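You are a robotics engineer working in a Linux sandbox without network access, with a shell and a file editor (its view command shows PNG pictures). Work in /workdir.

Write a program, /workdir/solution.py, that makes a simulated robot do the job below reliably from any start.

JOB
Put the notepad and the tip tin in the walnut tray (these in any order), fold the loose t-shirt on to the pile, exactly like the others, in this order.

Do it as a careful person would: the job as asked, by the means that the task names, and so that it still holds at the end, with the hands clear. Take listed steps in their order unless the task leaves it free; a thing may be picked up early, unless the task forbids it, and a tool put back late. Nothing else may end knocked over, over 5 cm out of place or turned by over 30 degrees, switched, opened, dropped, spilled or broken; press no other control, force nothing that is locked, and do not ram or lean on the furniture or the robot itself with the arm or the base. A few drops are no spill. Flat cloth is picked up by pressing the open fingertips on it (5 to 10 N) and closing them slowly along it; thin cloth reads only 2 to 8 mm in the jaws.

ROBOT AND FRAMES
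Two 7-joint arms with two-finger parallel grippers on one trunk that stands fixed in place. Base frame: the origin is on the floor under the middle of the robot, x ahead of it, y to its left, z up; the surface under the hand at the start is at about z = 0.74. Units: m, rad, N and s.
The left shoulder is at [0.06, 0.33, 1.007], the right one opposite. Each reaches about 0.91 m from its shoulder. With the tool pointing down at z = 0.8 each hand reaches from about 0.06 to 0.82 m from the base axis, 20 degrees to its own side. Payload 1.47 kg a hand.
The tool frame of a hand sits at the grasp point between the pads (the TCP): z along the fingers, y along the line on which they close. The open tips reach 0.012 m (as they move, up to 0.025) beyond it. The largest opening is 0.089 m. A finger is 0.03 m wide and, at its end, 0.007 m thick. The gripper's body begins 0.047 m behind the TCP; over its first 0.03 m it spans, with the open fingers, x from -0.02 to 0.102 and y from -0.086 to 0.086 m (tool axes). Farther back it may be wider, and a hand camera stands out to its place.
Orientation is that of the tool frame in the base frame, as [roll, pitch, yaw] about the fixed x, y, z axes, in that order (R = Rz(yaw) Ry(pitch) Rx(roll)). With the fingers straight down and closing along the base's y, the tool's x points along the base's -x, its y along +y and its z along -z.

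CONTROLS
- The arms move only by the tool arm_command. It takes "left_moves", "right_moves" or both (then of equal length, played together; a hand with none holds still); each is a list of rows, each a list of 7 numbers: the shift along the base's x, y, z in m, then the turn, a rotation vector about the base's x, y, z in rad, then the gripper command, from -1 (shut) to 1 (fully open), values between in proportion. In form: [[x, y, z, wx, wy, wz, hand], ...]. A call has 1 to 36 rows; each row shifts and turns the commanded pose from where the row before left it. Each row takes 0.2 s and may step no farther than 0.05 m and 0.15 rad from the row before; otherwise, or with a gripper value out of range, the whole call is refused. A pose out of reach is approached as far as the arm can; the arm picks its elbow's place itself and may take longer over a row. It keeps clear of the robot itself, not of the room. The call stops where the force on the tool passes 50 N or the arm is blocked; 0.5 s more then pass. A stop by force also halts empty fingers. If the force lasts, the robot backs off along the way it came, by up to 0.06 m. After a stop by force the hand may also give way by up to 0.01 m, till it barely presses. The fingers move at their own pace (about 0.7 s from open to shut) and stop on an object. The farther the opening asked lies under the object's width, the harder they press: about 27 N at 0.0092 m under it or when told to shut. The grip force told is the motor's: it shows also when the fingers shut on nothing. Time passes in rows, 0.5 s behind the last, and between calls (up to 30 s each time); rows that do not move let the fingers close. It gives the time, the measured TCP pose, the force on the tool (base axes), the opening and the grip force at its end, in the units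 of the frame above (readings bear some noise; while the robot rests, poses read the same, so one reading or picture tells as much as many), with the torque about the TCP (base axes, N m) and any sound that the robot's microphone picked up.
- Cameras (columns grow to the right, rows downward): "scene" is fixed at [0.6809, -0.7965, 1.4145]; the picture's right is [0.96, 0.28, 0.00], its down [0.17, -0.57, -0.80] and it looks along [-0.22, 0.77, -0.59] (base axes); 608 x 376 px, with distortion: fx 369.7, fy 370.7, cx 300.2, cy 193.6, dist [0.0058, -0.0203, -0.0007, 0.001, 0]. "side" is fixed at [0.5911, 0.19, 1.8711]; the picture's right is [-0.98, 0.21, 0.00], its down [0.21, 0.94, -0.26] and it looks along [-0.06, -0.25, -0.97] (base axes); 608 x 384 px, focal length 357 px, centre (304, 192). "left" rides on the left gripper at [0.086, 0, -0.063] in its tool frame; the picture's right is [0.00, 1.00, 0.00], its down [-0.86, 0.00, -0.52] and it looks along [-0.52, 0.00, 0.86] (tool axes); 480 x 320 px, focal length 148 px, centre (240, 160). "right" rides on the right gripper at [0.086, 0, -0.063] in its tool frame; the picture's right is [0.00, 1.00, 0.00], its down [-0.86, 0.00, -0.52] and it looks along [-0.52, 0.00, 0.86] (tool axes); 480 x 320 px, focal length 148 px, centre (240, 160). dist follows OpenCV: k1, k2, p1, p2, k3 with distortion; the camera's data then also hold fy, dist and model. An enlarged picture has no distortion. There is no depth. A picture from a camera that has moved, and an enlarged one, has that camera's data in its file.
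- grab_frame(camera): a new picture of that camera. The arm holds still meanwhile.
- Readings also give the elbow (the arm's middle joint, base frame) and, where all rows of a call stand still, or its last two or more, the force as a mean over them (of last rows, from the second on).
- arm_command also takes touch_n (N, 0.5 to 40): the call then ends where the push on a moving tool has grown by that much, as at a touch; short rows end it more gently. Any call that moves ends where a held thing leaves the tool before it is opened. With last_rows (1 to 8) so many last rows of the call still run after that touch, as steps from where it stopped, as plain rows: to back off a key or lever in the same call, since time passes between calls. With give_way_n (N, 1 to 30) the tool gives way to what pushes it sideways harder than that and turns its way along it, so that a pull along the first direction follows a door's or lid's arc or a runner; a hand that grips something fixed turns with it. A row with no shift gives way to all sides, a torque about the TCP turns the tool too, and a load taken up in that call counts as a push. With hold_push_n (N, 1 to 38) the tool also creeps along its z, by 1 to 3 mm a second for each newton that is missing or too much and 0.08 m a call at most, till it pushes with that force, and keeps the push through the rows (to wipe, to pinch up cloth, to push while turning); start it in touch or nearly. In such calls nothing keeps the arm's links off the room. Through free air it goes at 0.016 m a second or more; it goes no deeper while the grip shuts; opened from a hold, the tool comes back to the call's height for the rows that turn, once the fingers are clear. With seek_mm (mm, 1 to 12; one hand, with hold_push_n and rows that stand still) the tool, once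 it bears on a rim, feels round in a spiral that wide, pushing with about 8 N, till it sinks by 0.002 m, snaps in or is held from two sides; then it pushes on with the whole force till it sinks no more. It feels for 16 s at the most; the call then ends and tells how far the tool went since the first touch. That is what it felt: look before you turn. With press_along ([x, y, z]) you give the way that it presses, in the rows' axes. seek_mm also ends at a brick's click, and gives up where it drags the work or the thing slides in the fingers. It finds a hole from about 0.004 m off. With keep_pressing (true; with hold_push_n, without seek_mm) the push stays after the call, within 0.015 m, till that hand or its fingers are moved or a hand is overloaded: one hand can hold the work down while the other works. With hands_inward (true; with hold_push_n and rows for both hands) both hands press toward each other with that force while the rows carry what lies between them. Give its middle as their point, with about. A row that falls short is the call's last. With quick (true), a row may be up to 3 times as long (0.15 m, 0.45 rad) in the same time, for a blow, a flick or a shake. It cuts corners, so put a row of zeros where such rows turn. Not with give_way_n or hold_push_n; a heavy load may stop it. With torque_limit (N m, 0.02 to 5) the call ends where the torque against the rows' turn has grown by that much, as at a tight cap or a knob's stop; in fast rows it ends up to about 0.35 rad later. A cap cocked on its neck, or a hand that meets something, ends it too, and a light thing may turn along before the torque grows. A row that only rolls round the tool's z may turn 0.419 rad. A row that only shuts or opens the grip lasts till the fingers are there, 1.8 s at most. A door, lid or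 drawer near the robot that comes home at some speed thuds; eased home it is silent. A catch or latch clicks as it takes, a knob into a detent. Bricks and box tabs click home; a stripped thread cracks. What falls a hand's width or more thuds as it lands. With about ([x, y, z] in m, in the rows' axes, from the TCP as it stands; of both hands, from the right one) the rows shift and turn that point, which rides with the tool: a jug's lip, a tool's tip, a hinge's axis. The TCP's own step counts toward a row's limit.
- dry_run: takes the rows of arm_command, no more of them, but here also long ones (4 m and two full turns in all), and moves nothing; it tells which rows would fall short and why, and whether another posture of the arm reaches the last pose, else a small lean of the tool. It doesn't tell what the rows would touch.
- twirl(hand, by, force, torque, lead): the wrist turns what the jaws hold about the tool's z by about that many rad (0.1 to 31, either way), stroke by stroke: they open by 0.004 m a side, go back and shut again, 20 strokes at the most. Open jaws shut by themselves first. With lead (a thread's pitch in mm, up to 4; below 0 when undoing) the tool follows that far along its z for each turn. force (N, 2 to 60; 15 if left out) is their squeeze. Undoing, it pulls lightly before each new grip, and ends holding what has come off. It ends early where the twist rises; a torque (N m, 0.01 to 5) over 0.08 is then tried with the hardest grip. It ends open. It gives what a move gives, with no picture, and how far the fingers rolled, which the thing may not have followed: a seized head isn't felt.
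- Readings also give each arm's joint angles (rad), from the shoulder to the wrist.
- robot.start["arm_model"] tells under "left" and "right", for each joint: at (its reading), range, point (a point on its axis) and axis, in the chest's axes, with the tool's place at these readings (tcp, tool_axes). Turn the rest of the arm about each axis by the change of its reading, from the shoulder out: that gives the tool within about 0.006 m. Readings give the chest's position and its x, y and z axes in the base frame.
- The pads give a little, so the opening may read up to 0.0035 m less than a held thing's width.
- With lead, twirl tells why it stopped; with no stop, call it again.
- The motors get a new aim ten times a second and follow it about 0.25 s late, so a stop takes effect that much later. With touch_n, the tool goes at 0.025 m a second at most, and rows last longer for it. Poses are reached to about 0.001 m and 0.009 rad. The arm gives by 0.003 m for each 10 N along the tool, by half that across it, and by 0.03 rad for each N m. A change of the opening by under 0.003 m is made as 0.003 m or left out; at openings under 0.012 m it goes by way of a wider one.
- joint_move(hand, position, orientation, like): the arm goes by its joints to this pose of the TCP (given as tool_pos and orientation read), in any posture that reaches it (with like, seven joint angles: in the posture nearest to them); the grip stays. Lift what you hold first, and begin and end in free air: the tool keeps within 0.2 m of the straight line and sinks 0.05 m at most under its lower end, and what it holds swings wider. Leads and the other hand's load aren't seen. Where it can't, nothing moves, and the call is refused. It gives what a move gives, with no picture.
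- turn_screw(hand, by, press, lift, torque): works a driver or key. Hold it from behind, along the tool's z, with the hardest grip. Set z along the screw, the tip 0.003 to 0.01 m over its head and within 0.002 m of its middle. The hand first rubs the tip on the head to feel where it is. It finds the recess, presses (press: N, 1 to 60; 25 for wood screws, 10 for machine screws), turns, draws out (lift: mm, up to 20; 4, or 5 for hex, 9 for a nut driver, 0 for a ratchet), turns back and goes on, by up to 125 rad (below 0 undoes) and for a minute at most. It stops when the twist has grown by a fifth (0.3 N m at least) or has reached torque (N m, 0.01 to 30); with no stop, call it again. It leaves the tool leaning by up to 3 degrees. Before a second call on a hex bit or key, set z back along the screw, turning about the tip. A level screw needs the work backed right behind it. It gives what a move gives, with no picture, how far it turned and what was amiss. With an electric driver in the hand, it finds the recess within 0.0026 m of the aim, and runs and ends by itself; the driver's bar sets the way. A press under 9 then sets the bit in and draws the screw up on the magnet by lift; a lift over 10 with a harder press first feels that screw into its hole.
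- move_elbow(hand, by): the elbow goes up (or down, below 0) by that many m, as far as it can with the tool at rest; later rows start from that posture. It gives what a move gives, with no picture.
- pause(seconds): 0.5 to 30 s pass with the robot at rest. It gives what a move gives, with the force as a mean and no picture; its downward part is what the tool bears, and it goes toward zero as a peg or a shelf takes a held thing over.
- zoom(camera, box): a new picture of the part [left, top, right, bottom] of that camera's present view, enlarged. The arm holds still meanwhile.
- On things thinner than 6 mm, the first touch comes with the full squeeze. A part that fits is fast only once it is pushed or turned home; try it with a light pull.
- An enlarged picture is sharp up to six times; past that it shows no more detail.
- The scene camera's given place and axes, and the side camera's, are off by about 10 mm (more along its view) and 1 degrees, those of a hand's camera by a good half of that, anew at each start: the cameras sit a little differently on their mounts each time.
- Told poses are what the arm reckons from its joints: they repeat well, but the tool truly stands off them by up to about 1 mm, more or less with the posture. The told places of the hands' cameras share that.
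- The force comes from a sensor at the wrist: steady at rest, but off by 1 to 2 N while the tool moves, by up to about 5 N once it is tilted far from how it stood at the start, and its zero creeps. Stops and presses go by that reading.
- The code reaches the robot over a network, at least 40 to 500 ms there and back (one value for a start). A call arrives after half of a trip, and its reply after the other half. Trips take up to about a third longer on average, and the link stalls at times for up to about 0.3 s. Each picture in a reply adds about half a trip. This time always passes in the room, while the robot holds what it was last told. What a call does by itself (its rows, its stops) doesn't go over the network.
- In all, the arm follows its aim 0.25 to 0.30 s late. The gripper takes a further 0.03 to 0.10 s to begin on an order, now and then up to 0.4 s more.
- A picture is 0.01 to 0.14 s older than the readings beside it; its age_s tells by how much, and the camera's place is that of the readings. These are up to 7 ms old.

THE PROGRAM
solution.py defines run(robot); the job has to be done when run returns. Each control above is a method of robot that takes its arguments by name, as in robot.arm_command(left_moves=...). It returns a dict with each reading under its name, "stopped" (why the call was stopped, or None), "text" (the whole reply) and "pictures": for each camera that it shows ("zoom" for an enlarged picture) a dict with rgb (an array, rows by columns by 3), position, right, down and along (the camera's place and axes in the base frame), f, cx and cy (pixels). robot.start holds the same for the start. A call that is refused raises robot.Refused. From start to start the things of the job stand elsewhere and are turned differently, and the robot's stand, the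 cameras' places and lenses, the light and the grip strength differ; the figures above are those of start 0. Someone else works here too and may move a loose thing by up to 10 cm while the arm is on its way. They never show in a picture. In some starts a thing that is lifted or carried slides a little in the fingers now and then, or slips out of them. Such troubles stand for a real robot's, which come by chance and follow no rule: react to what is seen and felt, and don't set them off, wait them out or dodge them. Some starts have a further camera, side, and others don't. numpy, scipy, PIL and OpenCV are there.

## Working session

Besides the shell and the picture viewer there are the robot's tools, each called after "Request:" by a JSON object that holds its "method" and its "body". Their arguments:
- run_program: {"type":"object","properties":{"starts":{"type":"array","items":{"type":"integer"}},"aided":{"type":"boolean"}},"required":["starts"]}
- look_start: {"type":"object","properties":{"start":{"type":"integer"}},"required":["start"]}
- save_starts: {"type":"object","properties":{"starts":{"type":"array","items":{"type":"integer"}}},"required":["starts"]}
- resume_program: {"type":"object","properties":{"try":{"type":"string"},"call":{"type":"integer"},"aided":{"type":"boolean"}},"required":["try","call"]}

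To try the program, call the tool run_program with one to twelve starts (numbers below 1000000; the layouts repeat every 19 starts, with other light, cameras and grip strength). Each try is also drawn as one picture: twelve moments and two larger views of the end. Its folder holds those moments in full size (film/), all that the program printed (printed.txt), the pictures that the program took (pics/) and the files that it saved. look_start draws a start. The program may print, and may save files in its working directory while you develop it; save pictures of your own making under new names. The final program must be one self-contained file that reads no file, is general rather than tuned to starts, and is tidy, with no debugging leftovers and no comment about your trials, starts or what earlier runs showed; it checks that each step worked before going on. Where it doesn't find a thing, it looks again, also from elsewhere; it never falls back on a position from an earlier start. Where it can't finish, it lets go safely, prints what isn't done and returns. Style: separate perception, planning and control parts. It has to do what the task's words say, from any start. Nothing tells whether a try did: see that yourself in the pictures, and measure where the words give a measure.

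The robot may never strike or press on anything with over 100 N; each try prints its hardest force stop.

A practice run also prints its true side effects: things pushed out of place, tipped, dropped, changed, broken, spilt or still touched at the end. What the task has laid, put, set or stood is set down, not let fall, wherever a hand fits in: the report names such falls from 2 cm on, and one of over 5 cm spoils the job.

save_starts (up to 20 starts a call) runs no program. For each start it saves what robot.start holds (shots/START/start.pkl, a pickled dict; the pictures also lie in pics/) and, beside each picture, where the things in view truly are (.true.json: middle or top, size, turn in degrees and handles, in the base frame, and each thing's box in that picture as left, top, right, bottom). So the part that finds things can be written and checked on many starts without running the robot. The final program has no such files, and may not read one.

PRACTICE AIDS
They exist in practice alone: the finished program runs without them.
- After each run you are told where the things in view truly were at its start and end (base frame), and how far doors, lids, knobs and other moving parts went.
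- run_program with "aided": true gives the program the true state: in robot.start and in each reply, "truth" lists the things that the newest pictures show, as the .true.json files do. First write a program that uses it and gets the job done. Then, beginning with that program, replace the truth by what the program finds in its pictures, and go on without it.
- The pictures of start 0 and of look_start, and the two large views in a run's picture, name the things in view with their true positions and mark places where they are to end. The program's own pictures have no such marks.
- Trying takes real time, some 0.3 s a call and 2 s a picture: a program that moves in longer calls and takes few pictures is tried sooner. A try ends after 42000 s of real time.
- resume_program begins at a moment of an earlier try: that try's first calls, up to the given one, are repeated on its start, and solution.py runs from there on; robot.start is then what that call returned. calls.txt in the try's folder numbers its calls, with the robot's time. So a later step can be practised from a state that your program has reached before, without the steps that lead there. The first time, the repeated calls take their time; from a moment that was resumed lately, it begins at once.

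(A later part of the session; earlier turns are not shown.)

```bash
cd /workdir; cat > dev/lg.sh <<'E'
#!/bin/bash
# lg.sh RUN START from-pattern n : compact log
sed -E 's/ f\[[^]]*\]//g; s/out of reach, approached as far as the arm can/SHORT/g; s/KEEP ([0-9]+ [a-z]+ call [0-9]+).*/KEEP \1/; s/\[[0-9]+s (t=[0-9.]+)\]/\1/; s/, /,/g' /workdir/runs/$1_start$2/log.txt
E
chmod +x dev/lg.sh; dev/lg.sh 017 0 | sed -n '/KEEP 1 /,/MISHAP/p' | cut -c1-230 | head -42; for s in 1 2 3 5 7 8 10 13 14 17 18; do echo "== $s"; dev/lg.sh 017 $s | sed -n '/KEEP 1 /,$p' | grep -E "SHORT|MISHAP|left at|diagonal|side |stopped|dry left|dry right" | awk '/SHORT/{if(p)next;p=1;print;next}{p=0;print}' | cut -c1-170; done
```

```text
    KEEP 1 see call 73
74 t=98.6  | [0.43,0.459,1.139] w0.0887 | [0.388,-0.178,1.157] w0.0887
    tip [0.502 0.658] Stance(xy=([0.466,0.466]),yaw=1.3667,lean=0.0)
76 t=100.5  | [0.466,0.466,0.818] w0.0447 | [0.388,-0.178,1.157] w0.0887
77 t=101.7  | [0.467,0.465,0.768] w0.0452 | [0.388,-0.178,1.157] w0.0887
78 t=105.0  | [0.468,0.466,0.768] w0.0032 | [0.388,-0.178,1.157] w0.0887
79 t=109.2  | [0.427,0.023,1.566] w0.0032 | [0.388,-0.178,1.158] w0.0887
80 t=114.1  | [0.428,0.682,1.13] w0.0032 | [0.388,-0.178,1.158] w0.0887
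81 t=115.3  | [0.427,0.681,1.131] w0.0032 | [0.4,0.084,1.109] w0.0887
    KEEP 2 line call 82
83 t=118.0  | [0.428,0.681,1.13] w0.0032 | [0.385,0.165,0.817] w0.0548
84 t=120.0  | [0.428,0.681,1.13] w0.0032 | [0.384,0.166,0.767] w0.0548
85 t=127.7  | [0.427,0.681,1.13] w0.0032 | [0.384,0.168,0.768] w0.0067
86 t=130.7  | [0.308,0.683,1.249] w0.0032 | [0.308,0.021,1.245] w0.0067
87 t=133.6 touch | [0.309,0.728,1.248] w0.0032 | [0.308,-0.023,1.245] w0.0067
    diagonal 0.7360 -0.0073 0.6979
88 [1314s t=None]  every row is in reach | [0.309,0.728,1.248] w0.0032 | [0.308,-0.023,1.245] w0.0067
    dry ok
89 t=138.2  | [0.696,0.728,0.8] w0.0032 | [0.698,-0.009,0.799] w0.0067
90 t=141.5  | [0.696,0.729,0.8] w0.0032 | [0.693,-0.01,0.899] w0.0600
91 t=144.0  | [0.696,0.728,0.8] w0.0032 | [0.414,0.141,1.16] w0.0887
    KEEP 3 diag call 92
    left at [0.349 0.574] shoulder 1.0 logo 0.0 yaw 1.5707
93 t=151.0  | [0.428,0.023,1.57] w0.0029 | [0.385,-0.177,1.159] w0.0887
94 t=155.8  | [0.43,0.681,1.13] w0.0029 | [0.385,-0.177,1.159] w0.0887
95 t=157.5  | [0.43,0.681,1.13] w0.0029 | [0.4,0.083,1.108] w0.0887
    KEEP 4 line call 96
97 t=159.8  | [0.43,0.681,1.13] w0.0029 | [0.54,0.233,0.819] w0.0548
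98 t=161.0  | [0.43,0.681,1.13] w0.0029 | [0.54,0.235,0.769] w0.0548
99 t=164.4  | [0.429,0.681,1.13] w0.0029 | [0.54,0.236,0.769] w0.0043
100 t=167.7  | [0.307,0.638,1.248] w0.0029 | [0.307,0.022,1.244] w0.0043
101 t=171.3 touch | [0.308,0.699,1.248] w0.0029 | [0.308,-0.04,1.243] w0.0043
    diagonal 0.7240 -0.0073 0.6979
102 [2679s t=None]  every row is in reach | [0.308,0.699,1.248] w0.0029 | [0.308,-0.04,1.243] w0.0043
    dry ok
103 t=175.0  | [0.698,0.717,0.801] w0.0029 | [0.697,-0.005,0.801] w0.0043
104 t=177.3  | [0.697,0.717,0.798] w0.0029 | [0.693,-0.01,0.898] w0.0597
105 t=178.9  | [0.698,0.717,0.799] w0.0029 | [0.409,0.142,1.161] w0.0887
    KEEP 5 diag call 106
    left at [0.22  0.587] shoulder 1.0 logo 0.4541 yaw -1.5707
107 t=183.8  left hand SHORT: row 16 (row 16: joint 7 at its end (1 is at the shoulder); short by 0.052 m and 0.227 rad) | [0.49,0.336,1.204] w0.0029 | [0.388,-0.176,1.158] w0.0887
108 t=184.7  left hand SHORT: row 1 (row 1: joint 7 at its end (1 is at the shoulder); short by 0.05 m and 0.227 rad) | [0.488,0.334,1.204] w0.0029 | [0.389,-0.178,1.158] w0.0887
== 1
    diagonal 0.7592 -0.1380 0.7479
    diagonal 0.7220 -0.1380 0.7479
    left at [0.326 0.595] shoulder 1.0 logo 0.0 yaw -1.5707
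107 t=191.6  left hand SHORT: row 18 (row 18: joint 7 at its end (1 is at the shoulder); short by 0.031 m and 0.157 rad) | [0.532,0.199,1.217] w0.0027 | [0.447,-0.307,1.1
    MISHAP a hand does not get along its way
122 t=205.7  left hand SHORT: row 1 (row 1: joint 7 at its end (1 is at the shoulder); short by 0.023 m and 0.122 rad) | [0.525,0.189,1.214] w0.0027 | [0.447,-0.308,1.158
    MISHAP a hand does not get along its way
== 2
    diagonal 0.8043 -0.1161 0.7979
    left at [0.264 0.629] shoulder 1.0 logo 0.9588 yaw 1.5707
    side 0.5993
    dry left hand would fall short: row 5,7 (row 5: the arm is stretched; short by 0.017 m and 0.105 rad; another posture of the arm reaches the last pose)
    dry left hand would fall short: row 5,7 (row 5: the arm is stretched; short by 0.017 m and 0.105 rad; another posture of the arm reaches the last pose)
    shirt [ 0.577 -0.119] [[-0.998  0.02 ] [-0.033  0.992]] logo 0.8823 flat True collar 1.00 far shoulder 1.00 far side 1.00 hem 1.00
    shirt [ 0.548 -0.117] [[-0.995  0.001] [-0.044  1.001]] logo 0.9270 flat True collar 1.00 far shoulder 1.00 far side 1.00 hem 0.93
    dry left hand would fall short: row 7,8 (row 7: the arm is stretched; short by 0.01 m and 0.052 rad; another posture of the arm reaches the last pose)
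    MISHAP the cloth is not in the fingers
147 t=247.6  left hand SHORT: row 1 (row 1: the arm can't take that pose from this posture; short by 0.0 m and 0.07 rad) right hand SHORT: row 1 (row 1: the arm can't tak
    diagonal 0.7954 -0.1161 0.7979
    left at [0.317 0.109] shoulder 1.0 logo 0.7647 yaw 1.5707
    MISHAP the left hand is not at the near hem corner
== 3
    diagonal 0.7730 -0.0713 0.8321
    left at [0.249 0.613] shoulder 1.0 logo 0.9705 yaw 1.5707
    side 0.5773
    dry left hand would fall short: row 4 (row 4: the arm is stretched; short by 0.018 m and 0.122 rad; another posture of the arm reaches the last pose)right hand would 
    dry left hand would fall short: row 4,6 (row 4: the arm is stretched; short by 0.015 m and 0.105 rad; another posture of the arm reaches the last pose)right hand woul
    shirt [ 0.569 -0.078] [[-0.996  0.027] [-0.031  0.987]] logo 1.0835 flat True collar 1.00 far shoulder 1.00 far side 0.93 hem 1.00
    shirt [ 0.517 -0.089] [[-0.998  0.052] [ 0.004  0.996]] logo 1.08 flat True collar 0.68 far shoulder 1.00 far side 0.98 hem 1.00
    MISHAP the cloth is not in the fingers
150 t=264.5 stopped in row 9 (left hand): the held thing left the tool; the commanded pose is now the measured one | [0.652,0.183,1.171] w0.0000 | [0.657,-0.106,1.17] w0.
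161 t=290.6  left hand SHORT: row 10 (row 10: joint 7 at its end (1 is at the shoulder); short by 0.024 m and 0.122 rad) | [0.572,0.098,1.183] w0.0016 | [0.55,-0.259,1.15
    MISHAP a hand does not get along its way
176 t=303.7  left hand SHORT: row 1 (row 1: joint 7 at its end (1 is at the shoulder); short by 0.04 m and 0.122 rad) | [0.572,0.101,1.184] w0.0016 | [0.55,-0.259,1.158] 
== 5
    diagonal 0.7323 -0.0948 0.6459
93 t=151.8  left hand SHORT: row 16 (row 16: the arm would meet the robot's body; short by 0.005 m and 0.017 rad) | [0.439,0.255,1.203] w0.0031 | [0.332,-0.264,1.159] w0.
    MISHAP a hand does not get along its way
    diagonal 0.7827 -0.0948 0.6459
    left at [0.234 0.668] shoulder 1.0 logo 0.9376 yaw 1.5707
    side 0.6173
    shirt [ 0.408 -0.088] [[-0.996  0.028] [-0.013  0.983]] logo 1.0223 flat True collar 0.73 far shoulder 1.00 far side 1.00 hem 1.00
    shirt [ 0.378 -0.091] [[-0.997  0.027] [-0.019  0.996]] logo 1.0411 flat True collar 0.64 far shoulder 1.00 far side 1.00 hem 1.00
185 t=354.3  right hand SHORT: row 6 (row 6: the arm would meet the other arm; short by 0.033 m and 0.0 rad) | [0.466,0.271,0.779] w0.0051 | [0.332,0.263,0.849] w0.0495
    MISHAP the cloth is not in the fingers
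201 t=378.9 stopped in row 14 (left hand): the held thing left the tool; the commanded pose is now the measured one | [0.375,0.325,1.114] w0.0000 | [0.375,-0.024,1.116] w
== 7
    diagonal 0.7738 -0.0400 0.7479
    left at [0.265 0.612] shoulder 1.0 logo 0.9329 yaw 1.5707
    side 0.5724
    shirt [ 0.519 -0.039] [[-0.999  0.036] [-0.018  0.99 ]] logo 0.9705 flat True collar 1.00 far shoulder 1.00 far side 1.00 hem 1.00
    shirt [ 0.487 -0.04 ] [[-0.995  0.034] [-0.032  1.001]] logo 0.9882 flat False collar 1.00 far shoulder 1.00 far side 1.00 hem 0.65
    MISHAP the first tuck spoilt it
122 t=251.8  left hand SHORT: row 4 (row 4: the arm is stretched; short by 0.008 m and 0.017 rad) | [0.761,0.219,0.902] w0.0451 | [0.454,-0.206,1.158] w0.0890
    diagonal 0.7963 -0.0400 0.7479
    left at [0.327 0.139] shoulder 1.0 logo 0.8729 yaw 1.5707
    MISHAP the left hand is not at the near hem corner
== 8
    diagonal 0.7617 -0.0019 0.7939
    left at [0.255 0.608] shoulder 1.0 logo 0.0 yaw 1.5707
    diagonal 0.6474 -0.0019 0.7939
108 t=195.6  left hand SHORT: row 14 (row 14: joint 7 at its end (1 is at the shoulder); short by 0.02 m and 0.105 rad) | [0.649,0.368,1.161] w0.0032 | [0.553,-0.171,1.15
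    MISHAP a hand does not get along its way
123 t=210.6  left hand SHORT: row 1 (row 1: joint 7 at its end (1 is at the shoulder); short by 0.011 m and 0.14 rad) | [0.649,0.37,1.16] w0.0032 | [0.552,-0.17,1.157] w0
    MISHAP a hand does not get along its way
== 10
    diagonal 0.7796 -0.1394 0.6999
    left at [0.255 0.614] shoulder 1.0 logo 0.9329 yaw 1.5707
    side 0.5721
    shirt [ 0.483 -0.135] [[-0.999  0.002] [-0.053  0.98 ]] logo 1.0352 flat True collar 1.00 far shoulder 1.00 far side 0.97 hem 1.00
    shirt [ 0.451 -0.144] [[-1.    -0.011] [-0.066  0.994]] logo 0.9517 flat True collar 1.00 far shoulder 1.00 far side 1.00 hem 0.88
== 13
    diagonal 0.7904 -0.1229 0.6459
    left at [0.263 0.637] shoulder 1.0 logo 0.9776 yaw 1.5707
    side 0.5925
    shirt [ 0.413 -0.129] [[-0.997  0.043] [-0.014  0.986]] logo 1.1 flat True collar 1.00 far shoulder 1.00 far side 1.00 hem 1.00
    shirt [ 0.377 -0.134] [[-0.997  0.037] [-0.012  0.996]] logo 1.1035 flat True collar 1.00 far shoulder 1.00 far side 1.00 hem 0.97
130 t=233.7 stopped in row 1 (left hand): the force on the tool passed its limit at 61 N (the readings are from after the stop) (hand on the other arm); the commanded pos
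    MISHAP a move ended early (stopped in row 1 (left hand): the force on the tool passed its limit at 61 N (the readings are from after the stop) (hand on the other arm)
153 t=282.3  left hand SHORT: row 15 (row 15: joint 1,7 at its end (1 is at the shoulder); short by 0.025 m and 0.157 rad) | [0.372,0.104,1.272] w0.0037 | [0.349,-0.302,1
    MISHAP a hand does not get along its way
168 t=297.1  left hand SHORT: row 1 (row 1: the arm would meet the robot's body; short by 0.015 m and 0.017 rad) | [0.364,0.135,1.289] w0.0037 | [0.348,-0.302,1.158] w0.0
== 14
    diagonal 0.7289 0.0676 0.6899
    diagonal 0.7283 0.0676 0.6899
    left at [0.247 0.555] shoulder 1.0 logo 0.3905 yaw -1.5707
107 t=183.2  left hand SHORT: row 11 (row 11: joint 7 at its end (1 is at the shoulder); short by 0.011 m and 0.052 rad) | [0.564,0.506,1.146] w0.0032 | [0.451,0.01,1.157
    MISHAP a hand does not get along its way
122 t=197.4  left hand SHORT: row 1 (row 1: joint 7 at its end (1 is at the shoulder); short by 0.014 m and 0.14 rad) | [0.556,0.498,1.144] w0.0032 | [0.451,0.009,1.157] 
    MISHAP a hand does not get along its way
== 17
    diagonal 0.7703 0.0973 0.5919
    left at [0.282 0.607] shoulder 1.0 logo 1.0623 yaw 1.5707
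106 t=150.9  right hand SHORT: row 2 (row 2: the arm would meet the other arm; short by 0.047 m and 0.087 rad) | [0.592,0.868,0.828] w0.0037 | [0.261,0.263,1.059] w0.0403
    MISHAP a hand did not get to its place
119 t=176.7  left hand SHORT: row 14 (row 14: the arm would meet the robot's body; short by 0.027 m and 0.157 rad) | [0.411,0.296,1.24] w0.0037 | [0.365,0.037,1.158] w0.0
    MISHAP a hand does not get along its way
134 t=190.0  left hand SHORT: row 1 (row 1: the arm would meet the robot's body; short by 0.049 m and 0.052 rad) | [0.412,0.294,1.239] w0.0037 | [0.365,0.038,1.158] w0.08
== 18
    diagonal 0.7766 -0.0597 0.7499
    left at [0.274 0.613] shoulder 1.0 logo 0.9776 yaw 1.5707
    side 0.5847
    shirt [ 0.523 -0.061] [[-0.995  0.032] [-0.02   0.989]] logo 0.9611 flat True collar 0.98 far shoulder 1.00 far side 0.98 hem 1.00
    shirt [ 0.488 -0.065] [[-0.996  0.046] [-0.016  1.001]] logo 0.9388 flat True collar 0.86 far shoulder 1.00 far side 0.98 hem 0.95
132 t=263.2  right hand SHORT: row 6 (row 6: the arm would meet the other arm; short by 0.004 m and 0.0 rad) | [0.594,0.296,0.78] w0.0063 | [0.418,0.289,0.872] w0.0496
    MISHAP the cloth is not in the fingers
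150 t=295.0 stopped in row 9 (right hand): the held thing left the tool; the commanded pose is now the measured one | [0.48,0.359,1.154] w0.0048 | [0.482,0.01,1.153] w0.0
151 t=297.7  right hand SHORT: row 6 (row 6: the arm is stretched; short by 0.027 m and 0.0 rad) | [0.48,0.36,1.253] w0.0599 | [0.48,0.009,1.226] w0.0599
    diagonal 0.7829 -0.0597 0.7499
    diagonal 0.7464 -0.0597 0.7499
    left at [0.291 0.179] shoulder 1.0 logo 0.0 yaw -1.5707
202 t=429.1  left hand SHORT: row 16 (row 16: joint 7 at its end (1 is at the shoulder); short by 0.021 m and 0.087 rad) | [0.55,0.304,1.193] w0.0033 | [0.44,-0.236,1.16]
    MISHAP a hand does not get along its way
217 t=446.5  left hand SHORT: row 1 (row 1: joint 7 at its end (1 is at the shoulder); short by 0.015 m and 0.14 rad) | [0.54,0.291,1.193] w0.0033 | [0.441,-0.237,1.158] 
```

```bash
cd /workdir; for s in 2 3 5 18 10 13; do echo "== $s $(grep VARIANT runs/017_start$s/log.txt)"; dev/lg.sh 017 $s | sed -n '/^    strip/,/MISHAP/p' | grep -v -E "KEEP|shift|^    tilt" | sed -E "s/SNAP call ([0-9]+) .*'corners': (\[\[.*\]\]),'top_z.*'own_corners': (\[\[.*\]\]),.*/SNAP \1 own \3/" | cut -c1-175 | awk 'NR<=2 || /w0.00/ || /SNAP|MISHAP|gap/'; done
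```

```text
== 2     VARIANT 2 0.05 0.25
    strip Box(centre=([0.546,0.567]),size=(0.68,0.286),yaw=1.6353) 0.6879 [[0.136 0.135 0.135 0.13  0.127 0.126 0.129 0.134] [0.139 0.136 0.133 0.13  0.129 0.128 0.128 0.131]]
    cross {'left': Stance(xy=([0.646,0.25 ]),yaw=0.0646,lean=0.0),'right': Stance(xy=([0.489,0.24 ]),yaw=0.0646,lean=0.25)}
132 t=219.9  | [0.647,0.25,0.769] w0.0088 | [0.493,0.24,0.772] w0.0073
133 t=221.0  | [0.644,0.25,0.778] w0.0080 | [0.492,0.239,0.779] w0.0066
134 t=224.8  | [0.634,0.157,1.189] w0.0073 | [0.501,0.073,1.19] w0.0066
135 t=226.1 touch | [0.642,0.162,1.188] w0.0073 | [0.494,0.068,1.191] w0.0063
136 t=228.2  | [0.637,0.159,1.192] w0.0066 | [0.497,0.071,1.189] w0.0063
    SNAP 137 own [[0.637,0.162,0.859],[0.495,0.073,0.853],[0.54,0.116,0.934],[0.555,0.088,0.911]]
138 t=230.9  | [0.638,0.16,1.189] w0.0066 | [0.497,0.069,1.19] w0.0063
    SNAP 139 own [[0.6,0.162,0.872],[0.553,0.089,0.864],[0.555,0.101,0.95],[0.59,0.086,0.923]]
140 t=233.2  | [0.638,0.159,1.19] w0.0066 | [0.496,0.072,1.19] w0.0063
    SNAP 141 own [[0.608,0.157,0.862],[0.519,0.093,0.855],[0.543,0.106,0.938],[0.573,0.086,0.911]]
143 [3959s t=None]  every row is in reach | [0.638,0.159,1.19] w0.0066 | [0.496,0.072,1.19] w0.0063
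    gap 0.1670 out [ 0.193 -0.008  0.39 ] [ 0.88  -0.47  -0.064] [ 0.514  0.46  -0.724]
144 t=238.3  | [0.766,-0.215,1.17] w0.0049 | [0.76,-0.383,1.171] w0.0059
    SNAP 145 own [[0.781,-0.226,0.863],[0.779,-0.352,0.836],[0.779,-0.323,0.91],[0.807,-0.295,0.908]]
    MISHAP the cloth is not in the fingers
== 3 
    strip Box(centre=([0.549,0.595]),size=(0.68,0.286),yaw=1.6049) 0.6917 [[0.128 0.125 0.122 0.12  0.119 0.112 0.114 0.121] [0.131 0.126 0.122 0.119 0.116 0.115 0.117 0.118]]
    cross {'left': Stance(xy=([0.634,0.271]),yaw=0.0341,lean=0.0),'right': Stance(xy=([0.485,0.266]),yaw=0.0341,lean=0.25)}
132 t=233.0  | [0.636,0.271,0.769] w0.0023 | [0.491,0.269,0.771] w0.0068
133 t=234.6  | [0.634,0.272,0.778] w0.0023 | [0.489,0.266,0.777] w0.0068
134 t=236.8  | [0.634,0.272,0.878] w0.0501 | [0.489,0.266,0.777] w0.0068
135 t=238.0  | [0.634,0.271,0.82] w0.0501 | [0.489,0.266,0.777] w0.0068
136 t=239.1  | [0.635,0.271,0.772] w0.0501 | [0.489,0.266,0.777] w0.0068
137 t=246.9  | [0.637,0.27,0.769] w0.0072 | [0.489,0.266,0.777] w0.0068
138 t=247.8  | [0.635,0.271,0.779] w0.0072 | [0.489,0.266,0.777] w0.0068
139 t=251.2  | [0.624,0.177,1.19] w0.0068 | [0.496,0.101,1.19] w0.0064
140 t=252.7 touch | [0.634,0.184,1.19] w0.0068 | [0.485,0.095,1.19] w0.0064
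141 t=253.9  | [0.632,0.181,1.19] w0.0068 | [0.489,0.097,1.191] w0.0064
    SNAP 142 own [[0.63,0.183,0.863],[0.498,0.101,0.841],[0.539,0.134,0.904],[0.542,0.103,0.93]]
143 t=255.9  | [0.631,0.18,1.19] w0.0068 | [0.488,0.096,1.189] w0.0064
    SNAP 144 own [[0.607,0.162,0.875],[0.513,0.119,0.848],[0.548,0.152,0.913],[0.556,0.119,0.941]]
145 t=257.0  | [0.631,0.182,1.19] w0.0068 | [0.488,0.097,1.191] w0.0064
    SNAP 146 own [[0.605,0.163,0.868],[0.509,0.107,0.846],[0.543,0.142,0.909],[0.552,0.113,0.935]]
147 [4214s t=None]  every row is in reach | [0.631,0.182,1.19] w0.0068 | [0.488,0.097,1.191] w0.0064
    gap 0.1661 out [0.204 0.022 0.39 ] [ 0.922 -0.381 -0.062] [ 0.656  0.598 -0.461]
148 t=261.7  | [0.81,-0.153,1.169] w0.0064 | [0.83,-0.319,1.169] w0.0048
    SNAP 149 own [[0.831,-0.166,0.862],[0.854,-0.293,0.832],[0.827,-0.246,0.898],[0.859,-0.249,0.929]]
    MISHAP the cloth is not in the fingers
== 5     VARIANT 5 0.06 0.25
    strip Box(centre=([0.389,0.583]),size=(0.68,0.286),yaw=1.6118) 0.6797 [[0.128 0.131 0.132 0.13  0.127 0.126 0.128 0.129] [0.131 0.132 0.131 0.126 0.126 0.127 0.13  0.132]]
    cross {'left': Stance(xy=([0.467,0.271]),yaw=0.0410,lean=0.0),'right': Stance(xy=([0.335,0.266]),yaw=0.0410,lean=0.25)}
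183 t=351.1  | [0.471,0.27,0.77] w0.0051 | [0.335,0.268,0.772] w0.0039
184 t=352.0  | [0.468,0.271,0.78] w0.0051 | [0.333,0.267,0.782] w0.0039
185 t=354.3  right hand SHORT: row 6 (row 6: the arm would meet the other arm; short by 0.033 m and 0.0 rad) | [0.466,0.271,0.779] w0.0051 | [0.332,0.263,0.849] w0.0495
186 t=355.2  right hand SHORT: row 1 (row 1: the arm would meet the other arm; short by 0.056 m and 0.0 rad) | [0.466,0.271,0.779] w0.0051 | [0.332,0.263,0.848] w0.0495
187 t=356.4  | [0.468,0.271,0.78] w0.0051 | [0.331,0.268,0.774] w0.0495
188 t=360.5  | [0.468,0.272,0.78] w0.0051 | [0.333,0.269,0.772] w0.0066
189 t=361.4  | [0.469,0.271,0.782] w0.0051 | [0.331,0.267,0.779] w0.0066
190 t=364.4  | [0.455,0.174,1.186] w0.0051 | [0.348,0.104,1.193] w0.0066
191 t=366.1 touch | [0.467,0.18,1.186] w0.0051 | [0.337,0.096,1.195] w0.0066
192 t=367.2  | [0.464,0.177,1.19] w0.0051 | [0.338,0.1,1.19] w0.0066
    SNAP 193 own [[0.46,0.194,0.86],[0.319,0.1,0.862],[0.401,0.147,0.936],[0.379,0.103,0.917]]
194 t=369.1  | [0.464,0.177,1.19] w0.0051 | [0.338,0.101,1.19] w0.0062
    SNAP 195 own [[0.396,0.165,0.873],[0.375,0.133,0.873],[0.393,0.143,0.948],[0.402,0.082,0.93]]
196 t=370.8  | [0.464,0.176,1.191] w0.0051 | [0.338,0.101,1.19] w0.0062
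    SNAP 197 own [[0.423,0.178,0.865],[0.355,0.129,0.864],[0.401,0.15,0.941],[0.398,0.091,0.919]]
198 [5856s t=None]  every row is in reach | [0.464,0.176,1.191] w0.0051 | [0.338,0.101,1.19] w0.0062
    gap 0.1471 out [0.205 0.002 0.39 ] [ 0.627 -0.241 -0.741] [-0.005  0.479 -0.878]
199 t=375.2  | [0.607,-0.188,1.169] w0.0047 | [0.608,-0.335,1.171] w0.0062
    SNAP 200 own [[0.612,-0.22,0.846],[0.608,-0.303,0.844],[0.614,-0.255,0.921],[0.663,-0.285,0.9]]
    MISHAP the cloth is not in the fingers
== 18     VARIANT 18 0.05 0
    strip Box(centre=([0.5  ,0.618]),size=(0.68,0.286),yaw=1.6068) 0.6908 [[0.129 0.13  0.131 0.134 0.133 0.132 0.133 0.137] [0.138 0.133 0.132 0.131 0.13  0.13  0.135 0.142]]
    cross {'left': Stance(xy=([0.594,0.295]),yaw=0.0360,lean=0.0),'right': Stance(xy=([0.428,0.289]),yaw=0.0360,lean=0.25)}
130 t=259.1  | [0.596,0.296,0.77] w0.0070 | [0.431,0.292,0.771] w0.0089
131 t=260.8  | [0.594,0.296,0.78] w0.0063 | [0.431,0.29,0.779] w0.0033
132 t=263.2  right hand SHORT: row 6 (row 6: the arm would meet the other arm; short by 0.004 m and 0.0 rad) | [0.594,0.296,0.78] w0.0063 | [0.418,0.289,0.872] w0.0496
133 t=264.3  right hand SHORT: row 1 (row 1: the arm would meet the other arm; short by 0.031 m and 0.0 rad) | [0.594,0.296,0.78] w0.0063 | [0.418,0.289,0.873] w0.0496
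134 t=265.7  | [0.594,0.296,0.78] w0.0063 | [0.429,0.29,0.777] w0.0496
135 t=269.8  | [0.594,0.296,0.78] w0.0063 | [0.431,0.292,0.771] w0.0048
136 t=270.9  | [0.594,0.296,0.78] w0.0063 | [0.43,0.29,0.779] w0.0048
137 t=273.3  right hand SHORT: row 6 (row 6: the arm would meet the other arm; short by 0.006 m and 0.0 rad) | [0.594,0.296,0.78] w0.0063 | [0.418,0.289,0.872] w0.0500
138 t=274.4  right hand SHORT: row 1 (row 1: the arm would meet the other arm; short by 0.032 m and 0.0 rad) | [0.594,0.296,0.78] w0.0063 | [0.419,0.289,0.872] w0.0500
139 t=275.8  | [0.594,0.296,0.78] w0.0063 | [0.428,0.29,0.776] w0.0500
140 t=279.3  | [0.594,0.296,0.78] w0.0063 | [0.431,0.291,0.771] w0.0078
141 t=280.4  | [0.594,0.296,0.78] w0.0063 | [0.431,0.29,0.779] w0.0078
142 t=283.6  | [0.582,0.204,1.189] w0.0059 | [0.439,0.119,1.19] w0.0070
143 t=285.3 touch | [0.593,0.211,1.189] w0.0059 | [0.428,0.113,1.189] w0.0070
144 t=286.5  | [0.59,0.209,1.19] w0.0059 | [0.432,0.115,1.19] w0.0070
    SNAP 145 own [[0.59,0.214,0.86],[0.438,0.13,0.869],[0.519,0.15,0.942],[0.525,0.157,0.903]]
146 t=289.3  | [0.59,0.209,1.19] w0.0052 | [0.432,0.115,1.191] w0.0070
    SNAP 147 own [[0.534,0.189,0.874],[0.496,0.15,0.888],[0.521,0.153,0.961],[0.524,0.151,0.921]]
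148 t=291.6  | [0.59,0.21,1.191] w0.0048 | [0.43,0.116,1.19] w0.0070
    SNAP 149 own [[0.591,0.223,0.859],[0.429,0.132,0.868],[0.511,0.147,0.94],[0.541,0.163,0.899]]
    MISHAP the cloth is not in the fingers
== 10     VARIANT 10 0.035 0.2
    strip Box(centre=([0.439,0.531]),size=(0.68,0.286),yaw=1.6504) 0.6795 [[0.138 0.13  0.128 0.129 0.127 0.128 0.13  0.134] [0.136 0.132 0.129 0.127 0.127 0.126 0.13  0.134]]
    cross {'left': Stance(xy=([0.556,0.225]),yaw=0.0796,lean=0.0),'right': Stance(xy=([0.369,0.21 ]),yaw=0.0796,lean=0.25)}
130 t=247.8  | [0.558,0.224,0.769] w0.0045 | [0.372,0.212,0.771] w0.0047
131 t=248.8  | [0.556,0.225,0.779] w0.0045 | [0.371,0.21,0.78] w0.0047
135 t=263.2  | [0.559,0.224,0.769] w0.0067 | [0.373,0.212,0.771] w0.0073
136 t=264.2  | [0.556,0.225,0.78] w0.0065 | [0.372,0.21,0.78] w0.0073
137 t=267.4  | [0.542,0.138,1.19] w0.0065 | [0.384,0.035,1.19] w0.0067
138 t=268.9 touch | [0.551,0.144,1.19] w0.0065 | [0.375,0.03,1.19] w0.0067
139 t=270.9  | [0.546,0.143,1.191] w0.0065 | [0.378,0.033,1.19] w0.0067
    SNAP 140 own [[0.562,0.172,0.88],[0.416,0.054,0.863],[0.46,0.101,0.94],[0.475,0.078,0.9]]
141 t=272.7  | [0.546,0.141,1.19] w0.0060 | [0.379,0.032,1.19] w0.0067
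    SNAP 142 own [[0.523,0.122,0.883],[0.443,0.069,0.881],[0.46,0.101,0.955],[0.474,0.06,0.916]]
143 t=274.5  | [0.547,0.143,1.19] w0.0060 | [0.379,0.033,1.19] w0.0067
    SNAP 144 own [[0.548,0.15,0.877],[0.42,0.052,0.869],[0.458,0.092,0.941],[0.481,0.069,0.902]]
145 [4577s t=None]  every row is in reach | [0.547,0.143,1.19] w0.0060 | [0.379,0.033,1.19] w0.0067
    gap 0.2008 out [0.205 0.001 0.39 ] [ 0.874 -0.195 -0.445] [ 0.264  0.436 -0.86 ]
146 t=279.2  | [0.67,-0.207,1.17] w0.0060 | [0.671,-0.408,1.17] w0.0067
    SNAP 147 own [[0.702,-0.196,0.868],[0.703,-0.353,0.85],[0.696,-0.304,0.922],[0.731,-0.283,0.893]]
148 t=282.8  | [0.296,-0.208,0.826] w0.0053 | [0.297,-0.409,0.826] w0.0067
== 13     VARIANT 13 0.07 0.1
    strip Box(centre=([0.394,0.552]),size=(0.68,0.286),yaw=1.5986) 0.6873 [[0.131 0.131 0.129 0.126 0.124 0.126 0.132 0.134] [0.134 0.13  0.128 0.126 0.125 0.127 0.129 0.135]]
    cross {'left': Stance(xy=([0.459,0.231]),yaw=0.0278,lean=0.0),'right': Stance(xy=([0.348,0.228]),yaw=0.0278,lean=0.25)}
    MISHAP a move ended early (stopped in row 1 (left hand): the force on the tool passed its limit at 61 N (the readings are from after the stop) (hand on the other arm); the
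```

```bash
cd /workdir; C=8 python3 dev/kv.py 017 x 0:2,3,4,5 1:2,3,4,5 8:2,3,4,5 14:2,3,4,5 2:2,3 3:2,3 5:2,3 7:2,3 10:2,3 13:2,3 17:2,3 18:2,3
```

```text
(no output)
```

View /workdir/tmp/a.png

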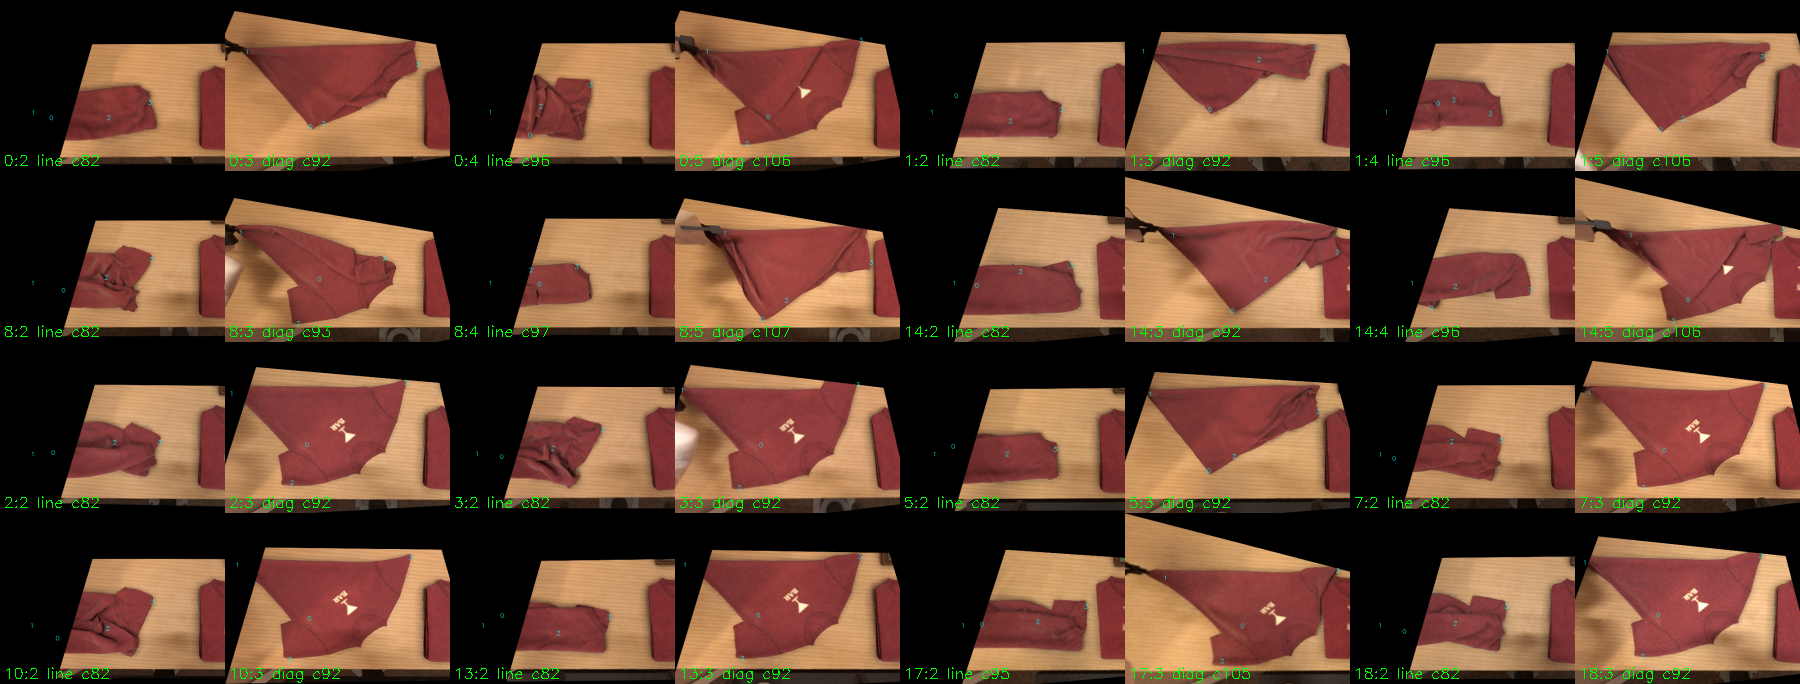

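```bash
cd /workdir; ls; ls dev tmp | head -100; wc -l dev/*.py; cat dev/build.sh dev/lg.sh
```

```text
__pycache__
dev
pics
runs
shots
solution.py
start0
tmp
dev:
build.sh
e1.py
e10.py
e11.py
e2.py
e3.py
e4.py
e5.py
e6.py
e7.py
e8.py
e9.py
ed.py
kv.py
lg.sh
lib0.py
mk.sh
p0_head.py
p1_see.py
p2_find.py
p3_shirt.py
p4_plan.py
p5_ctl.py
p6_job.py
p7_fold.py
p8_dev.py
util.py

tmp:
a.png
air.py
b.png
c1.py
c2.py
c3.py
cal.py
dry.py
ed1.py
ed2.py
ed3.py
ed4.py
f1.py
f2.py
g1.py
h1.py
log.txt
m1.py
mk
mock.py
mounts.pkl
pat.py
q.py
scene0.png
scene1.png
side0.png
side1.png
v1.py
    17 dev/e1.py
    47 dev/e10.py
    21 dev/e11.py
    30 dev/e2.py
    45 dev/e3.py
    39 dev/e4.py
    23 dev/e5.py
    20 dev/e6.py
    24 dev/e7.py
    16 dev/e8.py
    32 dev/e9.py
     8 dev/ed.py
    31 dev/kv.py
   199 dev/lib0.py
   121 dev/p0_head.py
   131 dev/p1_see.py
   110 dev/p2_find.py
   190 dev/p3_shirt.py
   204 dev/p4_plan.py
   148 dev/p5_ctl.py
   162 dev/p6_job.py
   334 dev/p7_fold.py
    38 dev/p8_dev.py
    42 dev/util.py
  2032 total
#!/bin/bash
cd /workdir/dev
if [ "$1" = final ]; then cat p[0-7]_*.py | grep -v '# DEV$' > ../solution.py
else cat p[0-8]_*.py "$@" > ../solution.py; fi
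python3 -m py_compile ../solution.py; wc -l ../solution.py
#!/bin/bash
# lg.sh RUN START from-pattern n : compact log
sed -E 's/ f\[[^]]*\]//g; s/out of reach, approached as far as the arm can/SHORT/g; s/KEEP ([0-9]+ [a-z]+ call [0-9]+).*/KEEP \1/; s/\[[0-9]+s (t=[0-9.]+)\]/\1/; s/, /,/g' /workdir/runs/$1_start$2/log.txt
```

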